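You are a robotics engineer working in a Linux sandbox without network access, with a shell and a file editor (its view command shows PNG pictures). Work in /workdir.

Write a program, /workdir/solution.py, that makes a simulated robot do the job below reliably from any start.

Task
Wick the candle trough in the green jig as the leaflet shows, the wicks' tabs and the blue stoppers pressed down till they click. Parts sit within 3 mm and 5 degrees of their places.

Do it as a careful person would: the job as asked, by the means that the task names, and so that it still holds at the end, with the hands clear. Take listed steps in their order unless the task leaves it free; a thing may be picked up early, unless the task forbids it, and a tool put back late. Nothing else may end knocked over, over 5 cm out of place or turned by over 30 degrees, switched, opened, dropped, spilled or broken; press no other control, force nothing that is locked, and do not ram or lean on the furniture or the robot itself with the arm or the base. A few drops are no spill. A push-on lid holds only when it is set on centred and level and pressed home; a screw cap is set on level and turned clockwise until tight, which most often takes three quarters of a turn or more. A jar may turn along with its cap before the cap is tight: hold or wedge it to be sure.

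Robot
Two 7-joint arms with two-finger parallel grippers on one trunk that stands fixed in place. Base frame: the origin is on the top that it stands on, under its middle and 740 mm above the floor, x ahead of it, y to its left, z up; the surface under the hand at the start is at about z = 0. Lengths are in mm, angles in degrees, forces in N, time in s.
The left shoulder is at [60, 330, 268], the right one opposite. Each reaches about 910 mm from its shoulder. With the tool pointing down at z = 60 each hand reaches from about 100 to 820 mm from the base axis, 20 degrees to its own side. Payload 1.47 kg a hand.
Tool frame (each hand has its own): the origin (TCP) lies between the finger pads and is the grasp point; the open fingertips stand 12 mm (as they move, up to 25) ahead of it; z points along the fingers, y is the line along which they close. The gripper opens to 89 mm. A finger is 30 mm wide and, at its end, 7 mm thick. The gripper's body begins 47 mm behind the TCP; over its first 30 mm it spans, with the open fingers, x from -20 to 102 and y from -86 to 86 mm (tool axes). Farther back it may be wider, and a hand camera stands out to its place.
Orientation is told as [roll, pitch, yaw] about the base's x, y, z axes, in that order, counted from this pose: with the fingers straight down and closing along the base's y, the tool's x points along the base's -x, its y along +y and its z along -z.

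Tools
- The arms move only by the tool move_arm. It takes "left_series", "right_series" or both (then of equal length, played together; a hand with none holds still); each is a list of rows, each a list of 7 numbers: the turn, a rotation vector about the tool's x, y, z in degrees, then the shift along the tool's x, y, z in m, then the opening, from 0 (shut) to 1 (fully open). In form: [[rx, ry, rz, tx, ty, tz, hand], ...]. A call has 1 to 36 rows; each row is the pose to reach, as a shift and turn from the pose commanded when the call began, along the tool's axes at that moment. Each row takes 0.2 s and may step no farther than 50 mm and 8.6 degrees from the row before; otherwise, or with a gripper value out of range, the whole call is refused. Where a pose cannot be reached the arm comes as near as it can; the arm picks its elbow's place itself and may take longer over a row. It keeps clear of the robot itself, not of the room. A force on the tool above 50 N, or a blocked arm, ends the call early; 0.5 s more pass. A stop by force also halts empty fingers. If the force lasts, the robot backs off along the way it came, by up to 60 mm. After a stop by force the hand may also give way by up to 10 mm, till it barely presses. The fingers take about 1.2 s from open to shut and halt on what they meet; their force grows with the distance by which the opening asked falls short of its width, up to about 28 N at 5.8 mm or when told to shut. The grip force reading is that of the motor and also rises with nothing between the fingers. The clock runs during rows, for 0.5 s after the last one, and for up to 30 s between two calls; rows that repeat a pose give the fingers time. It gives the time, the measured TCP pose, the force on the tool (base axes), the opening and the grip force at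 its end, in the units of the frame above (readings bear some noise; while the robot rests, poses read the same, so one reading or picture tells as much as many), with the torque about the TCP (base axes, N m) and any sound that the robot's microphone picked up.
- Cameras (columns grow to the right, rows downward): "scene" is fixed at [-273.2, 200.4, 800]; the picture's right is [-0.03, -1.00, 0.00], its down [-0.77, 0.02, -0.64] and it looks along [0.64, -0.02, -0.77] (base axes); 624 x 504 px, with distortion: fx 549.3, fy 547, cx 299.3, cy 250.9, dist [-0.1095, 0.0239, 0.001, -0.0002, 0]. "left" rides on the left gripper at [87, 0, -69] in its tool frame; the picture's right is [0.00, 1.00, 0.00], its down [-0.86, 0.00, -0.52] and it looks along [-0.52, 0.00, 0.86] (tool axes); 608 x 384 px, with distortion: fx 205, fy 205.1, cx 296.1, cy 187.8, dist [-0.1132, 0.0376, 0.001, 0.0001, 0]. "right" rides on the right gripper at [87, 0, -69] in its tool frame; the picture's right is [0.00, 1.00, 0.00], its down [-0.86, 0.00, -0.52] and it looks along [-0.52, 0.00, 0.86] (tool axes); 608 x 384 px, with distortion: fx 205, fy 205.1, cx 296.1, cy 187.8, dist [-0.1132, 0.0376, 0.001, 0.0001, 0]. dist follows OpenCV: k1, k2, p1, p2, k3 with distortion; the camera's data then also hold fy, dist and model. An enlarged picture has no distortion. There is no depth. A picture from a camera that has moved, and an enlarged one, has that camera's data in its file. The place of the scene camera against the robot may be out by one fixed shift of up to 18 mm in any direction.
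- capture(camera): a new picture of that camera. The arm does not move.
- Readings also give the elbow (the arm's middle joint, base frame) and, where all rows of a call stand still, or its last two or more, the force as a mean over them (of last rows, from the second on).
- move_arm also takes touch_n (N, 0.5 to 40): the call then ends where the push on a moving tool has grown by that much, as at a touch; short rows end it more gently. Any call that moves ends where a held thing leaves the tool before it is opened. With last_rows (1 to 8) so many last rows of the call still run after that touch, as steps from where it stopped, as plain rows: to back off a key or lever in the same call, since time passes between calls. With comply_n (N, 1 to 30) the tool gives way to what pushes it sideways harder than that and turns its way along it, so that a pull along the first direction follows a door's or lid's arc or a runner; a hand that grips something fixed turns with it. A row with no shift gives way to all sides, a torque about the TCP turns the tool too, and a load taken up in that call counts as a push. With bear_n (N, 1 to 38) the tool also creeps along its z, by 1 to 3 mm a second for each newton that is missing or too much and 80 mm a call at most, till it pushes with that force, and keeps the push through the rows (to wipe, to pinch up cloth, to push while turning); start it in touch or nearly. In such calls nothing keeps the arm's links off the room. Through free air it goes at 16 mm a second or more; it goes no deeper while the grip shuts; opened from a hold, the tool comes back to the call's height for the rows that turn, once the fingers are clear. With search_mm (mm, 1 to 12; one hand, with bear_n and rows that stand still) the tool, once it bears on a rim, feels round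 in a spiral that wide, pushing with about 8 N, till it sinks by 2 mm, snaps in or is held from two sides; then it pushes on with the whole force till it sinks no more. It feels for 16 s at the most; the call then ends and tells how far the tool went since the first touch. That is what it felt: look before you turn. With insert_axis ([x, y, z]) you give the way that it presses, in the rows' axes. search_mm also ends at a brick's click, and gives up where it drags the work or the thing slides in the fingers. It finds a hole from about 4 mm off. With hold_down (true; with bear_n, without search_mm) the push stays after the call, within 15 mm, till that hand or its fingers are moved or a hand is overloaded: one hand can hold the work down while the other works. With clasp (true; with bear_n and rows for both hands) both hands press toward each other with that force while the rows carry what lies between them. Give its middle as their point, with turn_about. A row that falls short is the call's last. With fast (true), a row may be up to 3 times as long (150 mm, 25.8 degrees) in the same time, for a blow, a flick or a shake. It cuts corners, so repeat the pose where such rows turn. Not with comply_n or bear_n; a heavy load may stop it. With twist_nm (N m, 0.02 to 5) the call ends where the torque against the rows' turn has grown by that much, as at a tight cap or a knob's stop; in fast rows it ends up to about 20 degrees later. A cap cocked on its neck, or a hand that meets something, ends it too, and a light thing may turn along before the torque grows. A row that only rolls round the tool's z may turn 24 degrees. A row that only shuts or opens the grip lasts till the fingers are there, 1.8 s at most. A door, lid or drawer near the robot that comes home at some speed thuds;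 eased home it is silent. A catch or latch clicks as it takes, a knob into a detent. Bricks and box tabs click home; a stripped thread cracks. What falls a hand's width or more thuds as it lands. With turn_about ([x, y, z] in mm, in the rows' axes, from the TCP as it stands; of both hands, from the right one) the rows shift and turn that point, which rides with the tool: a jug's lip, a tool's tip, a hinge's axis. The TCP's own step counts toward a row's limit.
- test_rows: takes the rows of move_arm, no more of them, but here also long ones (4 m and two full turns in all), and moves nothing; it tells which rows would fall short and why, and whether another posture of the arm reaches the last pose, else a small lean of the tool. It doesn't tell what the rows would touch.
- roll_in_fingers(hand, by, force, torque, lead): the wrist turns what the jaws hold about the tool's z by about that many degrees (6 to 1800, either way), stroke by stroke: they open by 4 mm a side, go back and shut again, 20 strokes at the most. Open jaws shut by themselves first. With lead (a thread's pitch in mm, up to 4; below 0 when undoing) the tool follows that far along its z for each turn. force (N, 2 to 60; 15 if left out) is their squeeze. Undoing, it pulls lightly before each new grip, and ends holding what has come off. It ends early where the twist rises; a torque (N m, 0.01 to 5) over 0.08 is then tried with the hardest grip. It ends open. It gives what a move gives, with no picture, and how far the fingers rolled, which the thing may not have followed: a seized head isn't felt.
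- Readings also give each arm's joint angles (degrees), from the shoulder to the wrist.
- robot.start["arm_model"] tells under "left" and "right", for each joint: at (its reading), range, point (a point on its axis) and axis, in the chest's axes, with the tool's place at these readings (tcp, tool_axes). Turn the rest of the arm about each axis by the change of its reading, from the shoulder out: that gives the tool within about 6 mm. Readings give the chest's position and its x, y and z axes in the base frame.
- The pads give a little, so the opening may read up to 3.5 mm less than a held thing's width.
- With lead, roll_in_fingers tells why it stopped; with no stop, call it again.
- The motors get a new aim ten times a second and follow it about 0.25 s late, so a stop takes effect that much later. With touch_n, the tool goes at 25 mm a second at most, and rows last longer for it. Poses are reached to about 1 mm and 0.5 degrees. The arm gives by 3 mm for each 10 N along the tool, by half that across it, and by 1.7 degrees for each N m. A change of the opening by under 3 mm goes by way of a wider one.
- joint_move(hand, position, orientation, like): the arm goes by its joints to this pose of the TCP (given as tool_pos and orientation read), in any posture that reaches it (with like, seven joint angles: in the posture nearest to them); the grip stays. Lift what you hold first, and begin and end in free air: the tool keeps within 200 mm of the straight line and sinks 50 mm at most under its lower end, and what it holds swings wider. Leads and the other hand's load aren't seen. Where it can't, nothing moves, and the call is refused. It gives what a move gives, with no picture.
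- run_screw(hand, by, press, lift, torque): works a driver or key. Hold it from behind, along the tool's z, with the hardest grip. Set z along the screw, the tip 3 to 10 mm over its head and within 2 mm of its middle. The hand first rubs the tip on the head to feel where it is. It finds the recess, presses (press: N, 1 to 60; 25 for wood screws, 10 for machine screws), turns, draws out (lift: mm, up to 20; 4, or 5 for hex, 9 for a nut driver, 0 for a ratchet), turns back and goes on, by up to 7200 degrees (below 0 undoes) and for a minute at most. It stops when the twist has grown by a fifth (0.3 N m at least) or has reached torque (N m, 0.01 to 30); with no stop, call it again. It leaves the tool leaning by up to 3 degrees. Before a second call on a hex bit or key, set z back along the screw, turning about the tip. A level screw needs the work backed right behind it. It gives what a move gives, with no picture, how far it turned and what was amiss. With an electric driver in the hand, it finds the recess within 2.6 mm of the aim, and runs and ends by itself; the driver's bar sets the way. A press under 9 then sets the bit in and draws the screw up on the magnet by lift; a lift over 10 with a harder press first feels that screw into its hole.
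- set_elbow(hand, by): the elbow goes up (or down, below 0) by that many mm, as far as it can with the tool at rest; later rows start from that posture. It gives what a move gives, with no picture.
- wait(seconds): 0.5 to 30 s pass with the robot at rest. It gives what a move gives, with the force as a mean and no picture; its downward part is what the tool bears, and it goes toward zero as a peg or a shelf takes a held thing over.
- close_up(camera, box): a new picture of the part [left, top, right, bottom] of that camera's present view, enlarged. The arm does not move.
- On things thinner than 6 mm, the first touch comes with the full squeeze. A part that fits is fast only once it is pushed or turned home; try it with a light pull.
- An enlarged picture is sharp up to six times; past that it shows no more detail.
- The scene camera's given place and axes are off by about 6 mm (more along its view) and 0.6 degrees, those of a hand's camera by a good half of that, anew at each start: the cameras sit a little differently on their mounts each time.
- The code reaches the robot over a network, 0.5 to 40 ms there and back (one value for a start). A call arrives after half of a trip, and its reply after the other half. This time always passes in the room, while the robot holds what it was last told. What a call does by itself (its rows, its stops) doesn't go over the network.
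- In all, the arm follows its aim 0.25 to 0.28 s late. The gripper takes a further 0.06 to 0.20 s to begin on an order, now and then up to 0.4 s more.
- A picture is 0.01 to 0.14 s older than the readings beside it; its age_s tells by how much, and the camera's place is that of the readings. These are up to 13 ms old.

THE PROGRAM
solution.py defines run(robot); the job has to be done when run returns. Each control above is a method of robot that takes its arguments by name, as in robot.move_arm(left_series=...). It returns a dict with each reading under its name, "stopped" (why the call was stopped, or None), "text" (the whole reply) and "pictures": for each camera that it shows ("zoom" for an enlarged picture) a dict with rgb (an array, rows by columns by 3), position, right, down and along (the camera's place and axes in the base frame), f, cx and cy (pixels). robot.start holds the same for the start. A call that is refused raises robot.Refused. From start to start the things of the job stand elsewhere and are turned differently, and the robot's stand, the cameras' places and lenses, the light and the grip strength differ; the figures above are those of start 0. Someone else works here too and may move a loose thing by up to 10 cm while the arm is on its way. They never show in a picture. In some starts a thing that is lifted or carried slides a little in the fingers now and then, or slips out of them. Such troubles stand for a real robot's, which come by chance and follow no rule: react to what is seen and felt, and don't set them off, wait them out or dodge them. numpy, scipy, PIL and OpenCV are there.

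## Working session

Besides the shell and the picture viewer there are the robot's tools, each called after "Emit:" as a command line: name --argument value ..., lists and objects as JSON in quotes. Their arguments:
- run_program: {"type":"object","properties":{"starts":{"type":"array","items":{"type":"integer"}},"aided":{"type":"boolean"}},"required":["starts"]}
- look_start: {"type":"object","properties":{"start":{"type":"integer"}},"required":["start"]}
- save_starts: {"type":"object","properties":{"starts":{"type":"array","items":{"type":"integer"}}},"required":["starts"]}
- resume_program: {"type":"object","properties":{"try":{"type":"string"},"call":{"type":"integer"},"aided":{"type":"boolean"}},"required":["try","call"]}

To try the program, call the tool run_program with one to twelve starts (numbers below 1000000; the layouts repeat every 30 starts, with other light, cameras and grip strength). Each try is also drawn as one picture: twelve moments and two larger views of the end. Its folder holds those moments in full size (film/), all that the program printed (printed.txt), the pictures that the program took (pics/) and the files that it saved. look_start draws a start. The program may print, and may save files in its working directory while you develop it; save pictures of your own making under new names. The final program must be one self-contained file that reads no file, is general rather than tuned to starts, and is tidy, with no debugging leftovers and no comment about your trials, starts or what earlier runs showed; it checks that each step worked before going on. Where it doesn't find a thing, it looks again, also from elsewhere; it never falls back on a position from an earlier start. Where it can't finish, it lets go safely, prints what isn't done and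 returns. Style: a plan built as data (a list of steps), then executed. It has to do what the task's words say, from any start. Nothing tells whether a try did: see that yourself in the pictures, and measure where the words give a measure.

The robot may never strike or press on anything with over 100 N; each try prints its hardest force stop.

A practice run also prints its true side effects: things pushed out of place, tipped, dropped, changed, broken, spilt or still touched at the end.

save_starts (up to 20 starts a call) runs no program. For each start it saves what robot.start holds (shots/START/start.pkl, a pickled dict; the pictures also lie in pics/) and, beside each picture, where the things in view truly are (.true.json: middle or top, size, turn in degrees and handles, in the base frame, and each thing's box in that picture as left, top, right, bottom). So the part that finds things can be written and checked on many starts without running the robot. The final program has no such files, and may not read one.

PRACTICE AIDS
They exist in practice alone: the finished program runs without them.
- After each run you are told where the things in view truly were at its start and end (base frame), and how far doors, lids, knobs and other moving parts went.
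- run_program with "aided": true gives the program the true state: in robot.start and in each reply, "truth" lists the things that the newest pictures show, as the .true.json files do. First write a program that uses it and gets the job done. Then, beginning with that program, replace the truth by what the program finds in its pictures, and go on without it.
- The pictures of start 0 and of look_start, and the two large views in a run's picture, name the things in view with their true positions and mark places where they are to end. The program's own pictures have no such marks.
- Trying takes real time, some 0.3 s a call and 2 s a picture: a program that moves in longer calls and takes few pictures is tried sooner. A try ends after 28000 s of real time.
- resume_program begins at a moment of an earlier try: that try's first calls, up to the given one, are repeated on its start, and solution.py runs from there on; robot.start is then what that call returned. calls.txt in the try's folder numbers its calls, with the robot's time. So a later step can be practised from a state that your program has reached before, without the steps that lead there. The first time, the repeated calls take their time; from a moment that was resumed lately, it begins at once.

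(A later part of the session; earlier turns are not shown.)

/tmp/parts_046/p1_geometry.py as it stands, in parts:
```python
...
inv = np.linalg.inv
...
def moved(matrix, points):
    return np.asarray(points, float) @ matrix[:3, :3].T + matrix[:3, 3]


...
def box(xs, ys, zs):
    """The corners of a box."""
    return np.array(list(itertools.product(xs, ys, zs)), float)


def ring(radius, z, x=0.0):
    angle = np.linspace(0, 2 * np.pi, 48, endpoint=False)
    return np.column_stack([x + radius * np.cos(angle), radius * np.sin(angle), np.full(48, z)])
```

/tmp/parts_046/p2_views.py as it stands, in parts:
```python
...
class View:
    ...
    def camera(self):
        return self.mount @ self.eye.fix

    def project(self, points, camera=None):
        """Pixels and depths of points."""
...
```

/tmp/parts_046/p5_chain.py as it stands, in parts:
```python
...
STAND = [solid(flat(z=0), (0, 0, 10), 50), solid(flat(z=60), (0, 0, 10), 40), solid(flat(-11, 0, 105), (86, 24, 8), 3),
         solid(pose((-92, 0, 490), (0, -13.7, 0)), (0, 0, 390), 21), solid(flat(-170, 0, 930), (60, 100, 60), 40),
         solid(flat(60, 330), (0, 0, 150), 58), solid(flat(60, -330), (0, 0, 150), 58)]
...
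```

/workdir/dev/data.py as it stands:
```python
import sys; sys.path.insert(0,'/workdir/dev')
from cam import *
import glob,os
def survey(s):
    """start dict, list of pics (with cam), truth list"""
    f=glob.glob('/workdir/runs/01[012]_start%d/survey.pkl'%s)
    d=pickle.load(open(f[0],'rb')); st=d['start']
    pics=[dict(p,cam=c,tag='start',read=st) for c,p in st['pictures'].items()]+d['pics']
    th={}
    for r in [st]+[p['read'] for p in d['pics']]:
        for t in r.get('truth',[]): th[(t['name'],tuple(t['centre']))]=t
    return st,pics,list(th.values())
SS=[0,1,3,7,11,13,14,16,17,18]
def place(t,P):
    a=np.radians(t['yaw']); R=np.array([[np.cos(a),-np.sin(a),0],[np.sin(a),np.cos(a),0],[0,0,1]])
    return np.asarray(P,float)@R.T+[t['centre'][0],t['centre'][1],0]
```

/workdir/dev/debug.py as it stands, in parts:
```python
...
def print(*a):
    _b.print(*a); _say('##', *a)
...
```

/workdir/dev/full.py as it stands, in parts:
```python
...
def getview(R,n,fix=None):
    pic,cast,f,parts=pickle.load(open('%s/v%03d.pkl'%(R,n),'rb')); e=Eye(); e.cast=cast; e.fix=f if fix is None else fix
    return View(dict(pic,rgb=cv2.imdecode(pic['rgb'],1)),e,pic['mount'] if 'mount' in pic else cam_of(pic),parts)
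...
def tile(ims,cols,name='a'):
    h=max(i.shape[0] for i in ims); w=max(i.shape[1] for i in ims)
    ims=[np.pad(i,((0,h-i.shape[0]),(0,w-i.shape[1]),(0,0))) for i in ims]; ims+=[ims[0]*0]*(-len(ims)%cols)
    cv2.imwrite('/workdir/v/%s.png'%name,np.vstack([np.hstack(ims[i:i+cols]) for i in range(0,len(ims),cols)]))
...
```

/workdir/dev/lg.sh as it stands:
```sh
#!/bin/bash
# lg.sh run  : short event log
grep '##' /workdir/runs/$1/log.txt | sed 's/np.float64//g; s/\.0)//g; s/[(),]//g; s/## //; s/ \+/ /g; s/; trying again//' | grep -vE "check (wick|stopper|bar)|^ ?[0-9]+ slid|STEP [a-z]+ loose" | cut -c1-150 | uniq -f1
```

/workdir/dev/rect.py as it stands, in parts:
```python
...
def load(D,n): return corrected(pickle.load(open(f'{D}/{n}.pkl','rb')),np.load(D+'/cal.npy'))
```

Emit:
run_program --starts '[60,61,62,64,65,66,68,69,71,16,76,106]' --aided true

```text
start 60: the program ran to its end; ended at 1140 s after 861 calls; force stops 0; side effects: none; picture: runs/047_start60/film.png
truly, at the start (base frame, mm): candle trough middle [565.0, 360.0, 23.0], turned -95.0 degrees; centring bar middle [376.0, 417.0, 16.0], turned -140.0 degrees; trough wick middle [160.0, 1.0, 51.0], turned -109.0 degrees; wick stopper middle [147.0, 175.0, 18.0], turned -130.0 degrees; trough wick middle [146.0, -41.0, 51.0], turned -109.0 degrees; wick stopper middle [117.0, 142.0, 18.0], turned -130.0 degrees; wick stopper middle [87.0, 109.0, 18.0], turned -130.0 degrees; leaflet middle [429.0, -7.0, 133.0], turned -138.0 degrees; bar rest middle [368.0, 427.0, 6.0], turned -140.0 degrees; wick holder middle [146.0, -41.0, 7.0], turned -109.0 degrees
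truly, at the end (base frame, mm): candle trough middle [328.0, 203.0, 35.0], turned -135.0 degrees; centring bar middle [328.0, 203.0, 62.0], turned -135.0 degrees; trough wick middle [289.0, 164.0, 62.0], turned -135.0 degrees; wick stopper middle [367.0, 242.0, 70.0], turned -91.0 degrees; trough wick middle [328.0, 203.0, 62.0], turned -75.0 degrees; wick stopper middle [328.0, 203.0, 70.0], turned 168.0 degrees; trough wick middle [367.0, 242.0, 62.0], turned -75.0 degrees; wick stopper middle [289.0, 164.0, 70.0], turned -161.0 degrees; leaflet middle [429.0, -7.0, 133.0], turned -138.0 degrees; stopper holder middle [117.0, 142.0, 7.0], turned -132.0 degrees; bar rest middle [368.0, 427.0, 6.0], turned -140.0 degrees; wick holder middle [146.0, -41.0, 7.0], turned -109.0 degrees
the trough has shifted in the fingers; trying again
the stopper is not where it was; trying again
the stopper is not where it was; trying again
the stopper is not where it was; trying again
the stopper is not where it was; trying again
the stopper is not where it was; trying again
the stopper is not where it was; trying again
the stopper is not where it was; trying again
the stopper is not where it was; trying again
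the stopper is not where it was; trying again
the stopper is not where it was; trying again
the stopper is not where it was; trying again
the stopper is not where it was; trying again
The trough is wicked.
real time 871

start 61: the program ran to its end; ended at 475 s after 351 calls; force stops 0; side effects: none; picture: runs/047_start61/film.png
truly, at the start (base frame, mm): candle trough middle [169.0, 25.0, 23.0], turned -29.0 degrees; centring bar middle [-12.0, -117.0, 16.0], turned -49.0 degrees; trough wick middle [542.0, -268.0, 51.0], turned -65.0 degrees; wick stopper middle [232.0, -387.0, 18.0], turned -7.0 degrees; trough wick middle [561.0, -309.0, 51.0], turned -65.0 degrees; wick stopper middle [276.0, -394.0, 18.0], turned -7.0 degrees; trough wick middle [580.0, -350.0, 51.0], turned -65.0 degrees; wick stopper middle [321.0, -401.0, 18.0], turned -7.0 degrees; leaflet middle [548.0, 20.0, 133.0], turned -48.0 degrees; stopper holder middle [276.0, -394.0, 7.0], turned -9.0 degrees; wick holder middle [561.0, -309.0, 7.0], turned -65.0 degrees
truly, at the end (base frame, mm): candle trough middle [292.0, -167.0, 35.0], turned -45.0 degrees; centring bar middle [292.0, -167.0, 62.0], turned -45.0 degrees; trough wick middle [331.0, -206.0, 62.0], turned -135.0 degrees; wick stopper middle [331.0, -206.0, 70.0], turned -69.0 degrees; trough wick middle [292.0, -167.0, 62.0], turned -165.0 degrees; wick stopper middle [292.0, -167.0, 70.0], turned -94.0 degrees; trough wick middle [254.0, -128.0, 62.0], turned 135.0 degrees; wick stopper middle [253.0, -128.0, 70.0], turned -62.0 degrees; stopper holder middle [276.0, -394.0, 7.0], turned -9.0 degrees; leaflet middle [548.0, 20.0, 133.0], turned -48.0 degrees; wick holder middle [561.0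, -309.0, 7.0], turned -65.0 degrees; bar rest middle [-22.0, -126.0, 6.0], turned -49.0 degrees
The trough is wicked.
real time 416

start 62: the program ran to its end; ended at 575 s after 438 calls; force stops 0; side effects: none; picture: runs/047_start62/film.png
truly, at the start (base frame, mm): candle trough middle [576.0, 392.0, 23.0], turned -155.0 degrees; centring bar middle [434.0, 446.0, 16.0], turned -136.0 degrees; trough wick middle [268.0, 47.0, 51.0], turned -141.0 degrees; wick stopper middle [134.0, 235.0, 18.0], turned -107.0 degrees; trough wick middle [234.0, 19.0, 51.0], turned -141.0 degrees; wick stopper middle [119.0, 193.0, 18.0], turned -107.0 degrees; trough wick middle [199.0, -10.0, 51.0], turned -141.0 degrees; wick stopper middle [105.0, 150.0, 18.0], turned -107.0 degrees; leaflet middle [554.0, -8.0, 133.0], turned -145.0 degrees; bar rest middle [425.0, 455.0, 6.0], turned -136.0 degrees; wick holder middle [234.0, 19.0, 7.0], turned -141.0 degrees
truly, at the end (base frame, mm): candle trough middle [328.0, 203.0, 35.0], turned -135.0 degrees; centring bar middle [328.0, 203.0, 62.0], turned -135.0 degrees; trough wick middle [289.0, 164.0, 62.0], turned -135.0 degrees; wick stopper middle [289.0, 164.0, 70.0], turned -71.0 degrees; trough wick middle [328.0, 203.0, 62.0], turned -105.0 degrees; wick stopper middle [328.0, 203.0, 70.0], turned -56.0 degrees; trough wick middle [367.0, 242.0, 62.0], turned -135.0 degrees; wick stopper middle [367.0, 242.0, 70.0], turned -70.0 degrees; stopper holder middle [120.0, 194.0, 7.0], turned -109.0 degrees; wick holder middle [233.0, 19.0, 7.0], turned -140.0 degrees; leaflet middle [554.0, -8.0, 133.0], turned -145.0 degrees; bar rest middle [425.0, 455.0, 6.0], turned -136.0 degrees
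the trough is not where it was; trying again
the trough is not where it was; trying again
The trough is wicked.
real time 497

start 64: the program ran to its end; ended at 485 s after 378 calls; force stops 0; side effects: none; picture: runs/047_start64/film.png
truly, at the start (base frame, mm): candle trough middle [556.0, 303.0, 23.0], turned -110.0 degrees; centring bar middle [336.0, 450.0, 16.0], turned -121.0 degrees; trough wick middle [246.0, 45.0, 51.0], turned -159.0 degrees; wick stopper middle [123.0, 202.0, 18.0], turned -104.0 degrees; trough wick middle [204.0, 29.0, 51.0], turned -159.0 degrees; wick stopper middle [111.0, 159.0, 18.0], turned -104.0 degrees; trough wick middle [162.0, 13.0, 51.0], turned -159.0 degrees; wick stopper middle [99.0, 116.0, 18.0], turned -104.0 degrees; leaflet middle [520.0, -28.0, 133.0], turned -143.0 degrees; bar rest middle [325.0, 457.0, 6.0], turned -121.0 degrees
truly, at the end (base frame, mm): candle trough middle [327.0, 203.0, 35.0], turned -135.0 degrees; centring bar middle [327.0, 203.0, 62.0], turned -135.0 degrees; trough wick middle [288.0, 164.0, 62.0], turned -165.0 degrees; wick stopper middle [289.0, 164.0, 70.0], turned -75.0 degrees; trough wick middle [327.0, 203.0, 62.0], turned -135.0 degrees; wick stopper middle [327.0, 203.0, 70.0], turned -45.0 degrees; trough wick middle [366.0, 242.0, 62.0], turned -135.0 degrees; wick stopper middle [366.0, 242.0, 70.0], turned -42.0 degrees; leaflet middle [520.0, -28.0, 133.0], turned -143.0 degrees; wick holder middle [204.0, 29.0, 7.0], turned -158.0 degrees; stopper holder middle [110.0, 160.0, 7.0], turned -106.0 degrees; bar rest middle [325.0, 457.0, 6.0], turned -121.0 degrees
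The trough is wicked.
real time 420

start 65: the program ran to its end; ended at 485 s after 356 calls; force stops 0; side effects: none; picture: runs/047_start65/film.png
truly, at the start (base frame, mm): candle trough middle [606.0, 388.0, 23.0], turned -150.0 degrees; centring bar middle [354.0, 448.0, 16.0], turned -136.0 degrees; trough wick middle [255.0, 25.0, 51.0], turned -124.0 degrees; wick stopper middle [148.0, 216.0, 18.0], turned -112.0 degrees; trough wick middle [231.0, -12.0, 51.0], turned -124.0 degrees; wick stopper middle [130.0, 175.0, 18.0], turned -112.0 degrees; trough wick middle [206.0, -50.0, 51.0], turned -124.0 degrees; wick stopper middle [112.0, 134.0, 18.0], turned -112.0 degrees; bar rest middle [345.0, 458.0, 6.0], turned -136.0 degrees; leaflet middle [610.0, 29.0, 133.0], turned -132.0 degrees; wick holder middle [231.0, -12.0, 7.0], turned -124.0 degrees
truly, at the end (base frame, mm): candle trough middle [327.0, 203.0, 35.0], turned -135.0 degrees; centring bar middle [327.0, 202.0, 62.0], turned -135.0 degrees; trough wick middle [288.0, 164.0, 62.0], turned -135.0 degrees; wick stopper middle [288.0, 163.0, 70.0], turned -59.0 degrees; trough wick middle [327.0, 203.0, 62.0], turned -105.0 degrees; wick stopper middle [327.0, 202.0, 70.0], turned -93.0 degrees; trough wick middle [366.0, 241.0, 62.0], turned -75.0 degrees; wick stopper middle [366.0, 241.0, 70.0], turned -78.0 degrees; stopper holder middle [130.0, 176.0, 7.0], turned -114.0 degrees; wick holder middle [230.0, -12.0, 7.0], turned -123.0 degrees; leaflet middle [610.0, 29.0, 133.0], turned -132.0 degrees; bar rest middle [345.0, 458.0, 6.0], turned -136.0 degrees
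The trough is wicked.
real time 424

start 66: the program ran to its end; ended at 479 s after 357 calls; force stops 0; side effects: none; picture: runs/047_start66/film.png
truly, at the start (base frame, mm): candle trough middle [590.0, 341.0, 23.0], turned -115.0 degrees; centring bar middle [378.0, 487.0, 16.0], turned -103.0 degrees; trough wick middle [214.0, 41.0, 51.0], turned -114.0 degrees; wick stopper middle [151.0, 177.0, 18.0], turned -164.0 degrees; trough wick middle [195.0, -1.0, 51.0], turned -114.0 degrees; wick stopper middle [107.0, 166.0, 18.0], turned -164.0 degrees; trough wick middle [177.0, -42.0, 51.0], turned -114.0 degrees; wick stopper middle [64.0, 155.0, 18.0], turned -164.0 degrees; leaflet middle [488.0, -34.0, 133.0], turned -146.0 degrees; bar rest middle [365.0, 490.0, 6.0], turned -103.0 degrees; wick holder middle [195.0, -1.0, 7.0], turned -114.0 degrees
truly, at the end (base frame, mm): candle trough middle [327.0, 203.0, 35.0], turned -135.0 degrees; centring bar middle [327.0, 203.0, 62.0], turned -135.0 degrees; trough wick middle [367.0, 241.0, 62.0], turned -75.0 degrees; wick stopper middle [366.0, 242.0, 70.0], turned -154.0 degrees; trough wick middle [327.0, 203.0, 62.0], turned -75.0 degrees; wick stopper middle [327.0, 203.0, 70.0], turned -83.0 degrees; trough wick middle [288.0, 164.0, 62.0], turned -75.0 degrees; wick stopper middle [288.0, 164.0, 70.0], turned -78.0 degrees; stopper holder middle [107.0, 166.0, 7.0], turned -166.0 degrees; leaflet middle [488.0, -34.0, 133.0], turned -146.0 degrees; wick holder middle [195.0, 0.0, 7.0], turned -114.0 degrees; bar rest middle [365.0, 490.0, 6.0], turned -103.0 degrees
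the trough is not where it was; trying again
The trough is wicked.
real time 425

start 68: the program ran to its end; ended at 837 s after 630 calls; force stops 0; side effects: none; picture: runs/047_start68/film.png
truly, at the start (base frame, mm): candle trough middle [633.0, 340.0, 23.0], turned -111.0 degrees; centring bar middle [475.0, 478.0, 16.0], turned -123.0 degrees; trough wick middle [205.0, -33.0, 51.0], turned -165.0 degrees; wick stopper middle [139.0, 170.0, 18.0], turned -161.0 degrees; trough wick middle [162.0, -45.0, 51.0], turned -165.0 degrees; wick stopper middle [96.0, 157.0, 18.0], turned -161.0 degrees; trough wick middle [118.0, -56.0, 51.0], turned -165.0 degrees; wick stopper middle [53.0, 144.0, 18.0], turned -161.0 degrees; bar rest middle [464.0, 485.0, 6.0], turned -123.0 degrees; leaflet middle [621.0, 57.0, 133.0], turned -134.0 degrees; wick holder middle [162.0, -45.0, 7.0], turned -165.0 degrees
truly, at the end (base frame, mm): candle trough middle [327.0, 202.0, 35.0], turned -135.0 degrees; centring bar middle [327.0, 202.0, 62.0], turned -135.0 degrees; trough wick middle [288.0, 163.0, 62.0], turned -165.0 degrees; wick stopper middle [139.0, 170.0, 18.0], turned -161.0 degrees; trough wick middle [327.0, 202.0, 62.0], turned -165.0 degrees; wick stopper middle [96.0, 157.0, 18.0], turned -161.0 degrees; trough wick middle [366.0, 241.0, 62.0], turned -105.0 degrees; wick stopper middle [53.0, 144.0, 18.0], turned -161.0 degrees; stopper holder middle [96.0, 157.0, 7.0], turned -163.0 degrees; wick holder middle [162.0, -45.0, 7.0], turned -165.0 degrees
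the stopper is not where it was; trying again
the stopper is not where it was; trying again
the stopper is not where it was; trying again
the stopper is not where it was; trying again
the stopper is not where it was; trying again
the stopper is not where it was; trying again
the stopper is not where it was; trying again
the stopper is not where it was; trying again
the stopper is not where it was; trying again
the stopper is not where it was; trying again
the stopper is not where it was; trying again
the stopper is not where it was; trying again
the stopper is not where it was; trying again
the stopper is not where it was; trying again
Stopped, as the stopper could not be put in. Not done: stopper, stopper, stopper
real time 696

start 69: the program ran to its end; ended at 557 s after 405 calls; force stops 0; side effects: none; picture: runs/047_start69/film.png
truly, at the start (base frame, mm): candle trough middle [518.0, 281.0, 23.0], turned -128.0 degrees; centring bar middle [365.0, 459.0, 16.0], turned -152.0 degrees; trough wick middle [246.0, 41.0, 51.0], turned -161.0 degrees; wick stopper middle [169.0, 163.0, 18.0], turned -144.0 degrees; trough wick middle [203.0, 26.0, 51.0], turned -161.0 degrees; wick stopper middle [132.0, 138.0, 18.0], turned -144.0 degrees; trough wick middle [161.0, 11.0, 51.0], turned -161.0 degrees; wick stopper middle [94.0, 113.0, 18.0], turned -144.0 degrees; leaflet middle [524.0, -28.0, 133.0], turned -140.0 degrees; bar rest middle [359.0, 470.0, 6.0], turned -152.0 degrees; wick holder middle [203.0, 26.0, 7.0], turned -161.0 degrees
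truly, at the end (base frame, mm): candle trough middle [328.0, 203.0, 35.0], turned -135.0 degrees; centring bar middle [328.0, 203.0, 62.0], turned -135.0 degrees; trough wick middle [289.0, 165.0, 62.0], turned 165.0 degrees; wick stopper middle [289.0, 165.0, 70.0], turned -90.0 degrees; trough wick middle [328.0, 203.0, 62.0], turned 165.0 degrees; wick stopper middle [328.0, 203.0, 70.0], turned -53.0 degrees; trough wick middle [367.0, 242.0, 62.0], turned 135.0 degrees; wick stopper middle [367.0, 242.0, 70.0], turned -79.0 degrees; stopper holder middle [131.0, 138.0, 7.0], turned -146.0 degrees; wick holder middle [202.0, 25.0, 7.0], turned -161.0 degrees; leaflet middle [524.0, -28.0, 133.0], turned -140.0 degrees; bar rest middle [359.0, 470.0, 6.0], turned -152.0 degrees
the trough left the fingers; trying again
The trough is wicked.
real time 474

start 71: the program ran to its end; ended at 666 s after 502 calls; force stops 0; side effects: none; picture: runs/047_start71/film.png
truly, at the start (base frame, mm): candle trough middle [537.0, 310.0, 23.0], turned -146.0 degrees; centring bar middle [353.0, 418.0, 16.0], turned -142.0 degrees; trough wick middle [237.0, -48.0, 51.0], turned -131.0 degrees; wick stopper middle [169.0, 131.0, 18.0], turned -99.0 degrees; trough wick middle [207.0, -81.0, 51.0], turned -131.0 degrees; wick stopper middle [160.0, 87.0, 18.0], turned -99.0 degrees; trough wick middle [177.0, -115.0, 51.0], turned -131.0 degrees; wick stopper middle [151.0, 43.0, 18.0], turned -99.0 degrees; leaflet middle [593.0, 56.0, 133.0], turned -137.0 degrees; bar rest middle [344.0, 428.0, 6.0], turned -142.0 degrees; wick holder middle [207.0, -81.0, 7.0], turned -131.0 degrees; stopper holder middle [160.0, 87.0, 7.0], turned -102.0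 degrees
truly, at the end (base frame, mm): candle trough middle [327.0, 203.0, 35.0], turned -135.0 degrees; centring bar middle [327.0, 203.0, 62.0], turned -135.0 degrees; trough wick middle [366.0, 242.0, 62.0], turned 135.0 degrees; wick stopper middle [366.0, 242.0, 70.0], turned -178.0 degrees; trough wick middle [327.0, 203.0, 62.0], turned 165.0 degrees; wick stopper middle [327.0, 203.0, 70.0], turned -46.0 degrees; trough wick middle [289.0, 164.0, 62.0], turned -164.0 degrees; wick stopper middle [288.0, 164.0, 70.0], turned -103.0 degrees; stopper holder middle [160.0, 86.0, 7.0], turned -102.0 degrees; leaflet middle [593.0, 56.0, 133.0], turned -137.0 degrees; bar rest middle [344.0, 428.0, 6.0], turned -142.0 degrees; wick holder middle [206.0, -82.0, 7.0], turned -132.0 degrees
the trough is not where it was; trying again
the trough is not where it was; trying again
the trough is not where it was; trying again
The trough is wicked.
real time 564

start 16: the program ran to its end; ended at 484 s after 371 calls; force stops 0; side effects: none; picture: runs/047_start16/film.png
truly, at the start (base frame, mm): candle trough middle [460.0, 275.0, 23.0], turned -140.0 degrees; centring bar middle [389.0, 429.0, 16.0], turned -140.0 degrees; trough wick middle [136.0, -97.0, 51.0], turned -143.0 degrees; wick stopper middle [-5.0, 112.0, 18.0], turned -136.0 degrees; trough wick middle [100.0, -124.0, 51.0], turned -143.0 degrees; wick stopper middle [-38.0, 82.0, 18.0], turned -136.0 degrees; trough wick middle [64.0, -151.0, 51.0], turned -143.0 degrees; wick stopper middle [-72.0, 52.0, 18.0], turned -136.0 degrees; leaflet middle [469.0, -37.0, 133.0], turned -146.0 degrees; bar rest middle [381.0, 439.0, 6.0], turned -140.0 degrees; wick holder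 middle [100.0, -124.0, 7.0], turned -143.0 degrees
truly, at the end (base frame, mm): candle trough middle [256.0, 132.0, 35.0], turned -135.0 degrees; centring bar middle [256.0, 132.0, 62.0], turned -135.0 degrees; trough wick middle [218.0, 93.0, 62.0], turned -135.0 degrees; wick stopper middle [217.0, 93.0, 70.0], turned -81.0 degrees; trough wick middle [256.0, 132.0, 62.0], turned -105.0 degrees; wick stopper middle [256.0, 132.0, 70.0], turned -26.0 degrees; trough wick middle [295.0, 171.0, 62.0], turned -75.0 degrees; wick stopper middle [295.0, 171.0, 70.0], turned -29.0 degrees; leaflet middle [469.0, -37.0, 133.0], turned -146.0 degrees; stopper holder middle [-38.0, 82.0, 7.0], turned -138.0 degrees; wick holder middle [100.0, -123.0, 7.0], turned -144.0 degrees; bar rest middle [381.0, 439.0, 6.0], turned -140.0 degrees
The trough is wicked.
real time 417

start 76: the program ran to its end; ended at 508 s after 395 calls; force stops 0; side effects: none; picture: runs/047_start76/film.png
truly, at the start (base frame, mm): candle trough middle [460.0, 275.0, 23.0], turned -140.0 degrees; centring bar middle [389.0, 429.0, 16.0], turned -140.0 degrees; trough wick middle [136.0, -97.0, 51.0], turned -143.0 degrees; wick stopper middle [-5.0, 112.0, 18.0], turned -136.0 degrees; trough wick middle [100.0, -124.0, 51.0], turned -143.0 degrees; wick stopper middle [-38.0, 82.0, 18.0], turned -136.0 degrees; trough wick middle [64.0, -151.0, 51.0], turned -143.0 degrees; wick stopper middle [-72.0, 52.0, 18.0], turned -136.0 degrees; leaflet middle [469.0, -37.0, 133.0], turned -146.0 degrees; wick holder middle [100.0, -124.0, 7.0], turned -143.0 degrees
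truly, at the end (base frame, mm): candle trough middle [257.0, 132.0, 35.0], turned -135.0 degrees; centring bar middle [257.0, 132.0, 62.0], turned -135.0 degrees; trough wick middle [218.0, 93.0, 62.0], turned -135.0 degrees; wick stopper middle [218.0, 93.0, 70.0], turned -81.0 degrees; trough wick middle [257.0, 132.0, 62.0], turned -105.0 degrees; wick stopper middle [257.0, 132.0, 70.0], turned -58.0 degrees; trough wick middle [296.0, 171.0, 62.0], turned -75.0 degrees; wick stopper middle [296.0, 171.0, 70.0], turned -54.0 degrees; leaflet middle [469.0, -37.0, 133.0], turned -146.0 degrees; stopper holder middle [-39.0, 82.0, 7.0], turned -138.0 degrees; wick holder middle [99.0, -122.0, 7.0], turned -143.0 degrees; bar rest middle [381.0, 439.0, 6.0], turned -140.0 degrees
the stopper is not where it was; trying again
The trough is wicked.
real time 442

start 106: the program ran to its end; ended at 1042 s after 686 calls; force stops 0; side effects: none; picture: runs/047_start106/film.png
truly, at the start (base frame, mm): candle trough middle [460.0, 275.0, 23.0], turned -140.0 degrees; centring bar middle [389.0, 429.0, 16.0], turned -140.0 degrees; trough wick middle [136.0, -97.0, 51.0], turned -143.0 degrees; wick stopper middle [-5.0, 112.0, 18.0], turned -136.0 degrees; trough wick middle [100.0, -124.0, 51.0], turned -143.0 degrees; wick stopper middle [-38.0, 82.0, 18.0], turned -136.0 degrees; trough wick middle [64.0, -151.0, 51.0], turned -143.0 degrees; wick stopper middle [-72.0, 52.0, 18.0], turned -136.0 degrees; leaflet middle [469.0, -37.0, 133.0], turned -146.0 degrees; wick holder middle [100.0, -124.0, 7.0], turned -143.0 degrees; bar rest middle [381.0, 439.0, 6.0], turned -140.0 degrees
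truly, at the end (base frame, mm): candle trough middle [257.0, 131.0, 35.0], turned -135.0 degrees; centring bar middle [256.0, 132.0, 62.0], turned -135.0 degrees; trough wick middle [257.0, 131.0, 62.0], turned -105.0 degrees; wick stopper middle [256.0, 132.0, 70.0], turned -163.0 degrees; trough wick middle [296.0, 170.0, 62.0], turned -75.0 degrees; wick stopper middle [295.0, 171.0, 70.0], turned 178.0 degrees; trough wick middle [218.0, 93.0, 62.0], turned 53.0 degrees; wick stopper middle [217.0, 93.0, 70.0], turned 66.0 degrees; leaflet middle [469.0, -37.0, 133.0], turned -146.0 degrees; stopper holder middle [-38.0, 83.0, 7.0], turned -138.0 degrees; wick holder middle [100.0, -123.0, 7.0], turned -144.0 degrees; bar rest middle [381.0, 439.0, 6.0], turned -140.0 degrees
DROPPED wick; trying again
DROPPED stopper; trying again
the right hand can't get there; trying again
the left hand can't get there; trying again
the left hand can't get there; trying again
the right hand can't get there; trying again
the right hand can't get there; trying again
a move of the right arm was refused: it found no way there; nothing moved; trying again
The trough is wicked.
real time 865
```

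```bash
cd /workdir; for s in 68 76 62 71 66; do echo == $s; grep -B4 "not where" runs/047_start$s/log.txt | sed 's/np.float64//g' | grep -v "^--" | cut -c1-150 | head -12; done; echo; dev/lg.sh 047_start106; grep -B6 "shifted" runs/047_start60/log.txt | cut -c1-150;  grep -B6 "left the fingers" runs/047_start69/log.txt | cut -c1-170
```

```text
== 68
 281 212 move_ l t284 [57.8, 142.8, 67.7] [  0 -42 166] F [-0.5, -0.1, -0.3] w 26.2 n9   
 283   fit032 stopper q0.82 [0.65 0.17 0.  ] y166.0 l0.0 d [0.65 0.17 0.  ] 
 284 215 move_ l t287 [59.1, 143.1, 44.8] [  0 -42 166] F [0.4, 0.7, 0.5] w 26.2 n5 touch 4  
 287   fit033 stopper q0.36 [ 1.26 -0.53  0.  ] y166.0 l0.0 d [ 1.26 -0.53  0.  ] 
 287 ## the stopper is not where it was; trying again
 340 267 move_ r t357 [58.1, 142.1, 67.8] [  0 -42 167] F [0.4, -0.7, 0.9] w 27.0 n9   
 342   fit038 stopper q0.82 [-0.8   0.14  0.  ] y166.9 l0.0 d [-0.8   0.14  0.  ] 
 343 270 move_ r t361 [57.9, 141.9, 44.8] [  0 -42 167] F [-0.4, 0.1, -0.4] w 27.0 n5 touch 4  
 345   fit039 stopper q0.33 [ 0.6  -0.09  0.  ] y166.9 l0.0 d [ 0.6  -0.09  0.  ] 
 345 ## the stopper is not where it was; trying again
 379 297 move_ r t395 [56.8, 142.5, 66.7] [  0 -42 167] F [-0.5, 0.5, -0.2] w 26.6 n9   
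 380   fit043 stopper q0.81 [-0.22  0.06  0.  ] y167.3 l0.0 d [-0.22  0.06  0.  ] 
== 76
 264 213 move_ l t282 [-72.4, 54.6, 68.5] [  0  30 100] F [-0.4, -0.3, -0.1] w 26.3 n8   
 267   fit029 stopper q0.49 [0.29 0.01 0.  ] y100.0 l0.0 d [0.29 0.01 0.  ] 
 268 216 move_ l t286 [-72.0, 54.3, 45.7] [  0  30 100] F [0.0, 0.3, -0.2] w 26.3 n5 touch 4  
 269   fit030 stopper q0.08 [-1.8  -0.25  0.  ] y100.0 l0.0 d [-1.8  -0.25  0.  ] 
 269 ## the stopper is not where it was; trying again
== 62
  69 41 move_ l t63 [564.5, 415.0, 86.7] [   0  -30 -155] F [-0.9, -0.7, 1.0] w 21.9 n8   
  72   fit004 trough q0.89 [1.79 1.29 0.  ] y-155.3 l0.0 d [1.79 1.29 0.  ] 
  73 44 move_ l t67 [567.5, 416.5, 48.3] [   0  -30 -156] F [0.3, -0.3, 0.7] w 21.9 n6 touch 4  
  76   fit005 trough q0.42 [-0.81  0.5   0.  ] y-155.6 l0.0 d [-0.81  0.5   0.  ] 
  76 ## the trough is not where it was; trying again
 101 70 move_ l t102 [588.8, 367.3, 86.4] [   0  -30 -155] F [-0.1, 0.3, 0.9] w 21.7 n8   
 103   fit008 trough q0.86 [1.4  0.85 0.  ] y-155.1 l0.2 d [1.4  0.85 0.  ] 
 104 73 move_ l t106 [589.7, 368.6, 49.1] [   0  -30 -155] F [-0.5, 0.6, 0.0] w 21.7 n6 touch 4  
 110   fit009 trough q0.39 [-2.54  1.6   0.  ] y-156.8 l0.2 d [-2.54  1.6   0.  ] 
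 110 ## the trough is not where it was; trying again
== 71
  64 41 move_ l t59 [522.9, 332.0, 86.4] [   0  -30 -146] F [0.1, -0.2, -0.6] w 22.1 n8   
  66   fit004 trough q0.96 [0.62 1.75 0.  ] y-146.2 l0.0 d [0.62 1.75 0.  ] 
  68 44 move_ l t63 [525.0, 334.3, 48.1] [   0  -30 -146] F [0.8, 0.2, 0.2] w 22.1 n6 touch 4  
  69   fit005 trough q0.45 [-0.09 -1.23  0.  ] y-145.8 l0.0 d [-0.09 -1.23  0.  ] 
  69 ## the trough is not where it was; trying again
  95 69 move_ l t96 [551.7, 288.1, 88.3] [   0  -30 -146] F [0.1, -0.1, 0.1] w 22.1 n8   
  96   fit008 trough q0.89 [2.53 0.85 0.  ] y-145.7 l0.0 d [2.53 0.85 0.  ] 
  97 72 move_ l t100 [554.0, 289.7, 50.8] [   0  -30 -146] F [0.7, 0.2, 0.1] w 22.1 n6 touch 4  
  99   fit009 trough q0.13 [-5.    2.82  0.  ] y-148.9 l0.0 d [-5.    2.82  0.  ] 
  99 ## the trough is not where it was; trying again
 154 122 move_ r t170 [550.4, 286.6, 88.3] [  0 -30  34] F [0.7, 0.1, -0.7] w 22.3 n8   
 157   fit013 trough q0.94 [ 0.1  -1.15  0.  ] y34.1 l0.0 d [ 0.1  -1.15  0.  ] 
== 66
  65 34 joint l t55 [582.0, 323.2, 153.9] [   0   15 -116] F [0.4, -0.1, -0.6] w 84.0 q [  1  11   5 118 -20  48  83] dq 2   
  68   fit003 trough q0.95 [-2.12 -3.33  0.  ] y-114.9 l0.0 d [-2.12 -3.33  0.  ] 
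  70 38 move_ l t59 [589.0, 339.7, 83.3] [   0   15 -115] F [0.2, -0.3, -0.3] w 84.0 n7   
  71   fit004 trough q0.00 [0. 0. 0.] y-114.9 l0.0 d [0. 0. 0.] 
  71 ## the trough is not where it was; trying again

 0 mode 0.0 SEED=3 _pick = pick; _DROP = {} def pick
 133 DROPPED wick
 154 look_round h118 [ 77.15 -136.8 0. ] 110 4
 169 look_round h131 [ 92.66 -82.09 10. ] 65.0 4
 170 stray wick True fallen [ 91.59 -85.91 13.46] lean 104 truth [92.0 -86.0 12.0]
 243 STEP wick fallen 1 'left' -10 -0 2 2 lean 90 n 11 open 24
 282 look_round h230 [260. 500. 0.] 110 4
 296 look_round h243 [252.27 454.59 10. ] 65.0 4
 298 stray wick True fallen [252.65 455.02 6.59] lean 95 truth [253.0 455.0 5.0]
 301 STEP wick fallen 0 'left' 8 -0 -6 7 lean 0 n 32 open 24
 443 DROPPED stopper
 457 look_round h383 [-65.18 57.44 0. ] 110 4
 476 look_round h405 [-50.82 60.61 10. ] 26.0 4
 483 stray stopper True fallen [-52.25 59.92 19.95] lean 92 truth [-52.0 60.0 21.0]
 597 STEP stopper fallen 1 'right' 0 10 0 1 lean 90 n 19 open 27
 603 the right hand can't get there
 615 STEP stopper fallen 1 'left' 0 10 0 1 lean 90 n 19 open 27
 631 the left hand can't get there
 642 STEP stopper fallen 1 'left' -2 10 2 0 lean 90 n 19 open 27
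 649 the left hand can't get there
 661 STEP stopper fallen 1 'right' -2 -10 -2 1 lean 90 n 19 open 27
 672 the right hand can't get there
 685 STEP stopper fallen 1 'right' 2 10 -2 1 lean 90 n 19 open 27
 693 the right hand can't get there
 705 STEP stopper fallen 1 'right' 3 -9 4 0 lean 90 n 19 open 27
 739 a move of the right arm was refused: it found no way there; nothing moved
 751 STEP stopper fallen 1 'left' 3 -9 4 0 lean 90 n 19 open 27
 791 look_round h612 [380. 580. 0.] 110 4
 803 look_round h625 [374.46 579.25 10. ] 26.0 4
 808 stray stopper True fallen [375.97 579.07 7.64] lean 88 truth [376.0 579.0 7.0]
 809 STEP stopper fallen 0 'left' 7 -0 -7 2 lean 0 n 12 open 27
 834 POP at call 649
 865 The trough is wicked.
 865 real time 865
 160 111 move_ l t159 [314.9, 228.1, 120.6] [   0  -36 -135] F [0.7, -0.5, -3.5] w 4.3 n1   
 163 112 move_ l t164 [314.4, 228.1, 83.2] [   0  -36 -135] F [0.1, -0.2, -3.1] w 4.3 n24 touch 8 STOP stopped in row 21 (left hand): the force 
 166 113 move_ l t166 [314.8, 227.8, 178.3] [   0  -36 -135] F [-0.2, -0.2, -2.0] w 4.3 n8   
 168   fit022 trough q0.11 [  4.69 -27.68 -35.57] y179.7 l0.0 d [-0.09 -1.18  0.03] 
 168   fit023 trough q0.11 [  4.82 -27.67 -33.94] y179.7 l0.1 d [ 0.04 -1.17  1.65] 
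 168 ## slid? trough [ 0.04 -1.17  1.65] q0.11
 168 ## the trough has shifted in the fingers; trying again
  61 39 move_ l t59 [518.1, 279.8, 84.6] [   0   30 -128] F [0.1, 0.0, -0.7] w 84.1 n8   
  63   fit004 trough q0.93 [ 1.15 -0.54  0.  ] y-127.5 l0.0 d [ 1.15 -0.54  0.  ] 
  64 42 move_ l t64 [518.4, 279.7, 41.0] [   0   30 -128] F [-0.8, -0.2, -0.1] w 84.1 n6 touch 4  
  66   fit005 trough q0.97 [-1.13  0.01  0.  ] y-127.7 l0.0 d [-1.13  0.01  0.  ] 
  68 45 move_ l t67 [518.3, 279.6, 41.2] [   0   30 -128] F [0.9, 0.7, -0.1] w 56.0 n1   
  69 46 move_ l t70 [518.8, 279.2, 139.9] [   0   30 -128] F [0.3, 0.5, -0.8] w 0.0 n8  STOP stopped in row 8 (left hand): the held t 
  69 ## the trough left the fingers; trying again
```

```bash
cd /workdir; cat > /tmp/v.py <<'E'
import sys,cv2,numpy as np
ims=[]
for a in sys.argv[2:]:
    r,n=a.split(':'); im=cv2.imread('/workdir/runs/%s/f%03d_0.jpg'%(r,int(n))); h,w=im.shape[:2]; k=min(500/w,330/h); im=cv2.resize(im,None,fx=k,fy=k,interpolation=cv2.INTER_AREA)
    im=np.pad(im,((0,330-im.shape[0]),(0,500-im.shape[1]),(0,0))); cv2.putText(im,a,(4,14),0,.5,(0,255,255)); ims.append(im)
c=int(sys.argv[1]); ims+=[ims[0]*0]*(-len(ims)%c)
cv2.imwrite('/workdir/v/a.png',np.vstack([np.hstack(ims[i:i+c]) for i in range(0,len(ims),c)]))
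E
cp /tmp/v.py dev/vf.py; python dev/vf.py 3 047_start68:32 047_start68:33 047_start76:29 047_start76:30 047_start62:5 047_start71:9 047_start66:3 047_start66:4 047_start60:22
```

```text
(no output)
```

View /workdir/v/a.png

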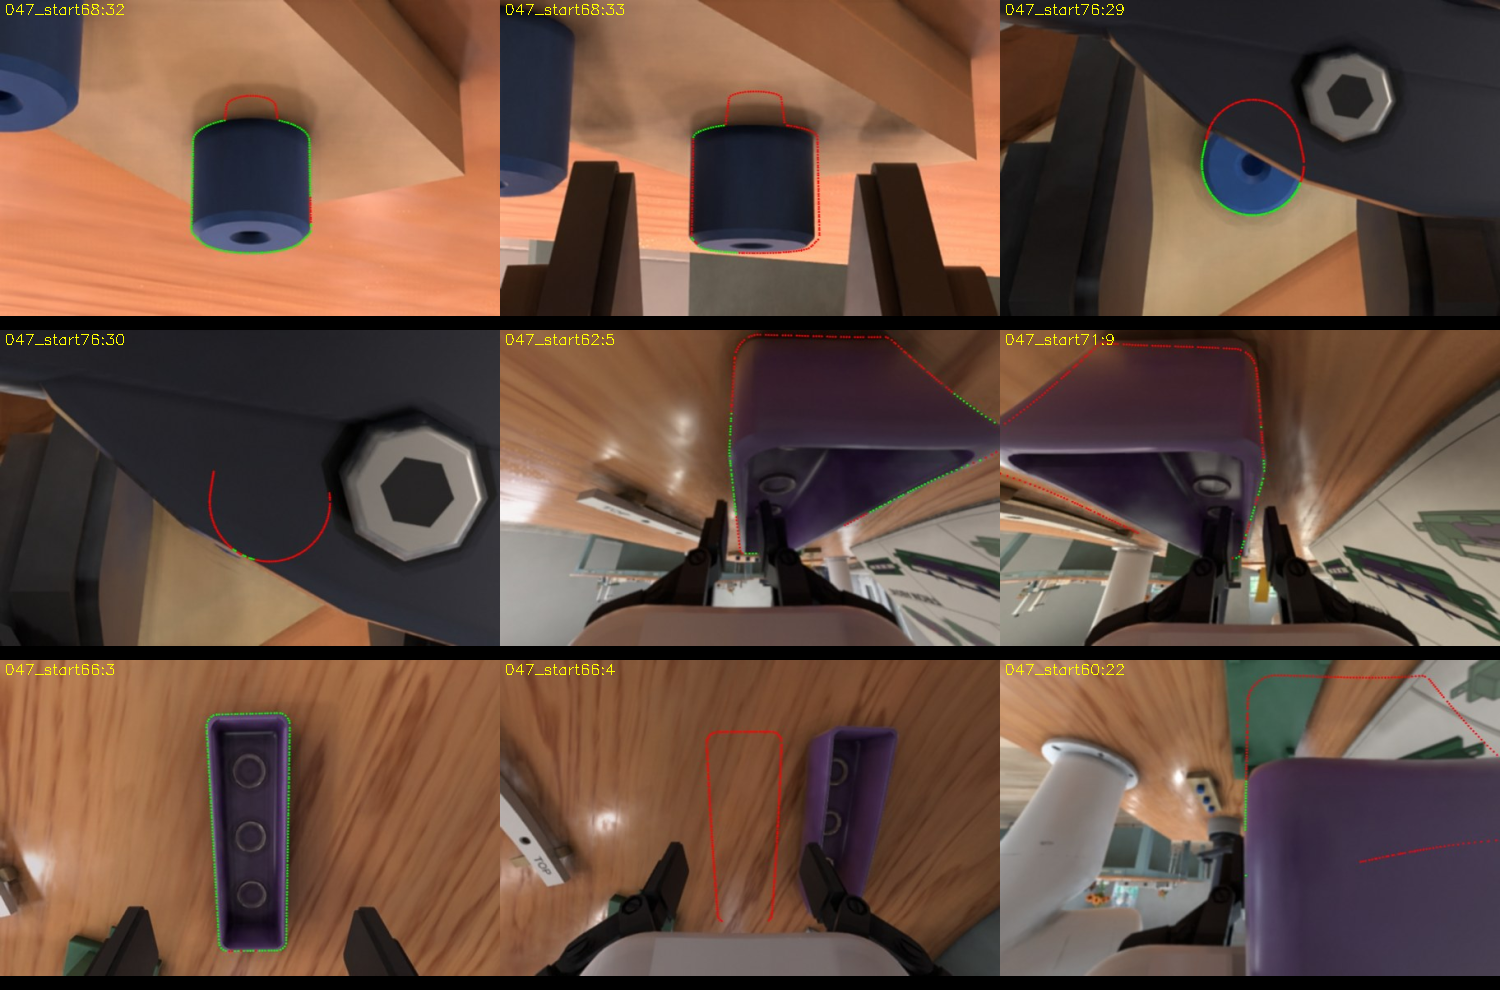

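```bash
cd /workdir; cat > /tmp/ov.py <<'E'
exec(open('/workdir/dev/full.py').read())
R='/workdir/runs/047_start106'
ims=[]
def over(v):
    im=np.ascontiguousarray(np.clip(v.rgb*1.6,0,255).astype('u1')[:,:,::-1]); k=740/im.shape[1]; im=cv2.resize(im,None,fx=k,fy=k,interpolation=cv2.INTER_CUBIC)
    to_local,half,radius=STAND[2]
    C=moved(inv(to_local),box(*zip(-half,half)))
    for i in range(8):
        for j in range(i):
            if bin(i^j).count('1')==1:
                px,d=v.project(np.linspace(C[i],C[j],60))
                for p in px[d>5]: cv2.circle(im,tuple(((p+.5)*k-.5).astype(int).tolist()),1,(0,255,0) if C[i][2]>105 and C[j][2]>105 else (0,200,255),-1)
    return im[:460]
sel=[]
for h in (383,405):
    sel+=pickle.load(open(R+'/h%d.pkl'%h,'rb'))['views']
print(sel)
for n in sel[:8]:
    v=getview(R,n); print(n,v.camera[:3,3]); ims.append(over(v))
tile(ims[:6],2)
E
python /tmp/ov.py
```

```text
[63, 64, 65, 66, 67, 68, 69, 70]
63 [-161.12  198.86  202.46]
64 [-229.43  103.93  202.95]
65 [-95.2  101.98 310.69]
66 [ 76.57 153.58 203.35]
67 [-90.52  54.71 238.06]
68 [-69.76 175.9  149.15]
69 [-11.48  66.59 238.07]
70 [-84.45  80.98 237.66]
```

View /workdir/v/a.png

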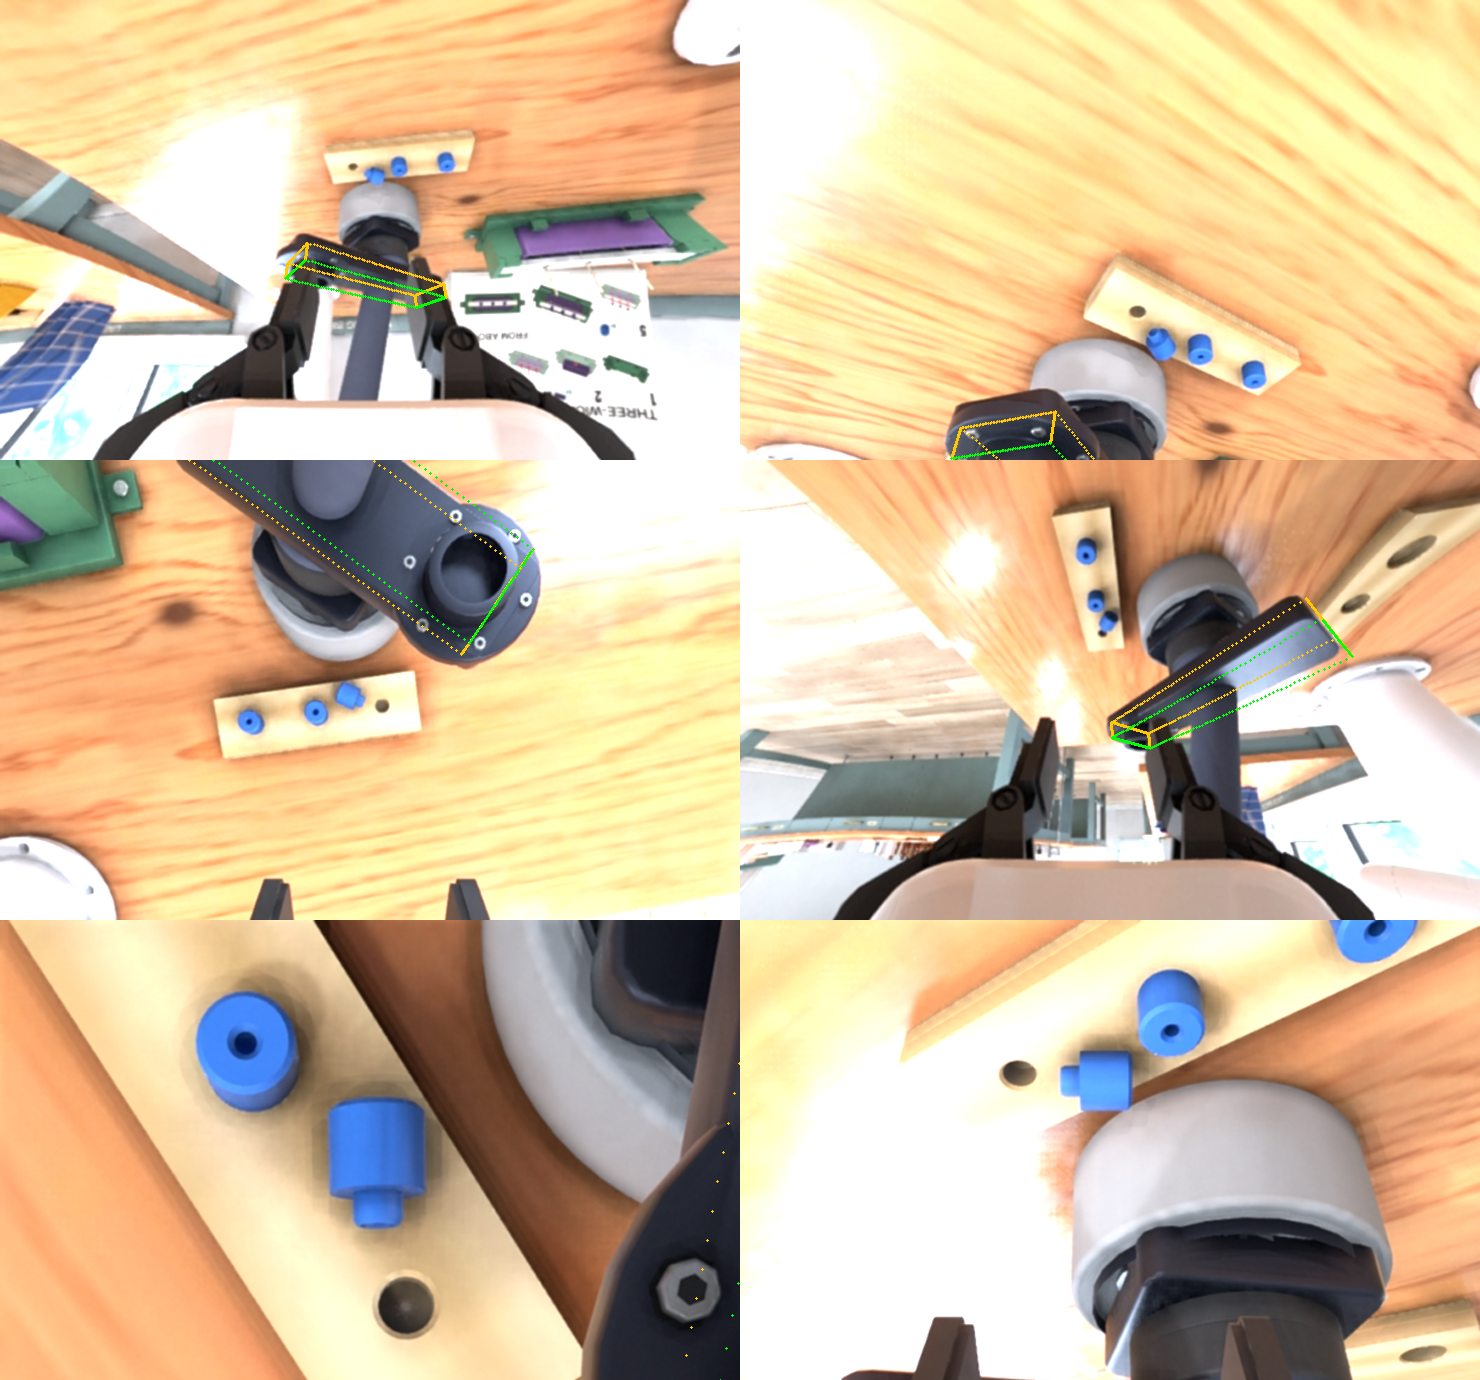

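```bash
cd /workdir; grep -h "test_rows\|REFUSED" runs/047_start106/log.txt | cut -c1-330 | head -8; grep -l "test_rows" runs/04*/log.txt; cat > /tmp/ov.py <<'E'
exec(open('/workdir/dev/full.py').read())
R='/workdir/runs/047_start106'
def over(v,curves):
    im=np.ascontiguousarray(np.clip(v.rgb*1.6,0,255).astype('u1')[:,:,::-1]); k=740/im.shape[1]; im=cv2.resize(im,None,fx=k,fy=k,interpolation=cv2.INTER_CUBIC)
    for C,col in curves:
        px,d=v.project(C)
        for p in px[d>5]: cv2.circle(im,tuple(((p+.5)*k-.5).astype(int).tolist()),1,col,-1)
    return im[:460]
curves=[(ring(31,108,-72),(0,255,0)),(ring(31,98,-72),(0,200,255)),(ring(49,0),(255,0,0)),(ring(49,38),(0,0,255))]
tile([over(getview(R,n),curves) for n in (64,65,66,67,68,70)],2)
E
python /tmp/ov.py
```

```text
 602 523 test_rows right hand would fall short: row 3 (row 3: the arm would meet the robot's body; short by 21.0 mm and 0.0 degrees; no clear posture reaches the last pose from here; it does with the tool turned by [18.0, 22.0, -11.0] degrees about the base axes)
 603 525 test_rows right hand would fall short: row 3 (row 3: the arm would meet the robot's body; short by 24.0 mm and 0.0 degrees; no clear posture reaches the last pose from here; it does with the tool turned by [18.0, 22.0, -11.0] degrees about the base axes)
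 631 538 test_rows left hand would fall short: row 3 (row 3: the arm would meet the robot's body; short by 21.0 mm and 0.0 degrees; no clear posture reaches the last pose from here; it does with the tool turned by [18.0, 22.0, -11.0] degrees about the base axes)
 648 543 test_rows left hand would fall short: row 3 (row 3: the arm would meet the robot's body; short by 20.0 mm and 0.0 degrees; no clear posture reaches the last pose from here; it does with the tool turned by [6.0, 13.0, -5.0] degrees about the base axes)
 649 545 test_rows left hand would fall short: row 3 (row 3: the arm would meet the robot's body; short by 21.0 mm and 0.0 degrees; no clear posture reaches the last pose from here; it does with the tool turned by [6.0, 13.0, -5.0] degrees about the base axes)
 672 555 test_rows right hand would fall short: row 3 (row 3: the arm would meet the robot's body; short by 16.0 mm and 0.0 degrees; no clear posture reaches the last pose from here; it does with the tool turned by [2.0, 21.0, -21.0] degrees about the base axes)
 693 561 test_rows right hand would fall short: row 3 (row 3: the arm would meet the robot's body; short by 16.0 mm and 0.0 degrees; no clear posture reaches the last pose from here; it does with the tool turned by [2.0, 21.0, -21.0] degrees about the base axes)
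 739 573 joint_move REFUSED it found no way there; nothing moved
runs/047_start106/log.txt
```

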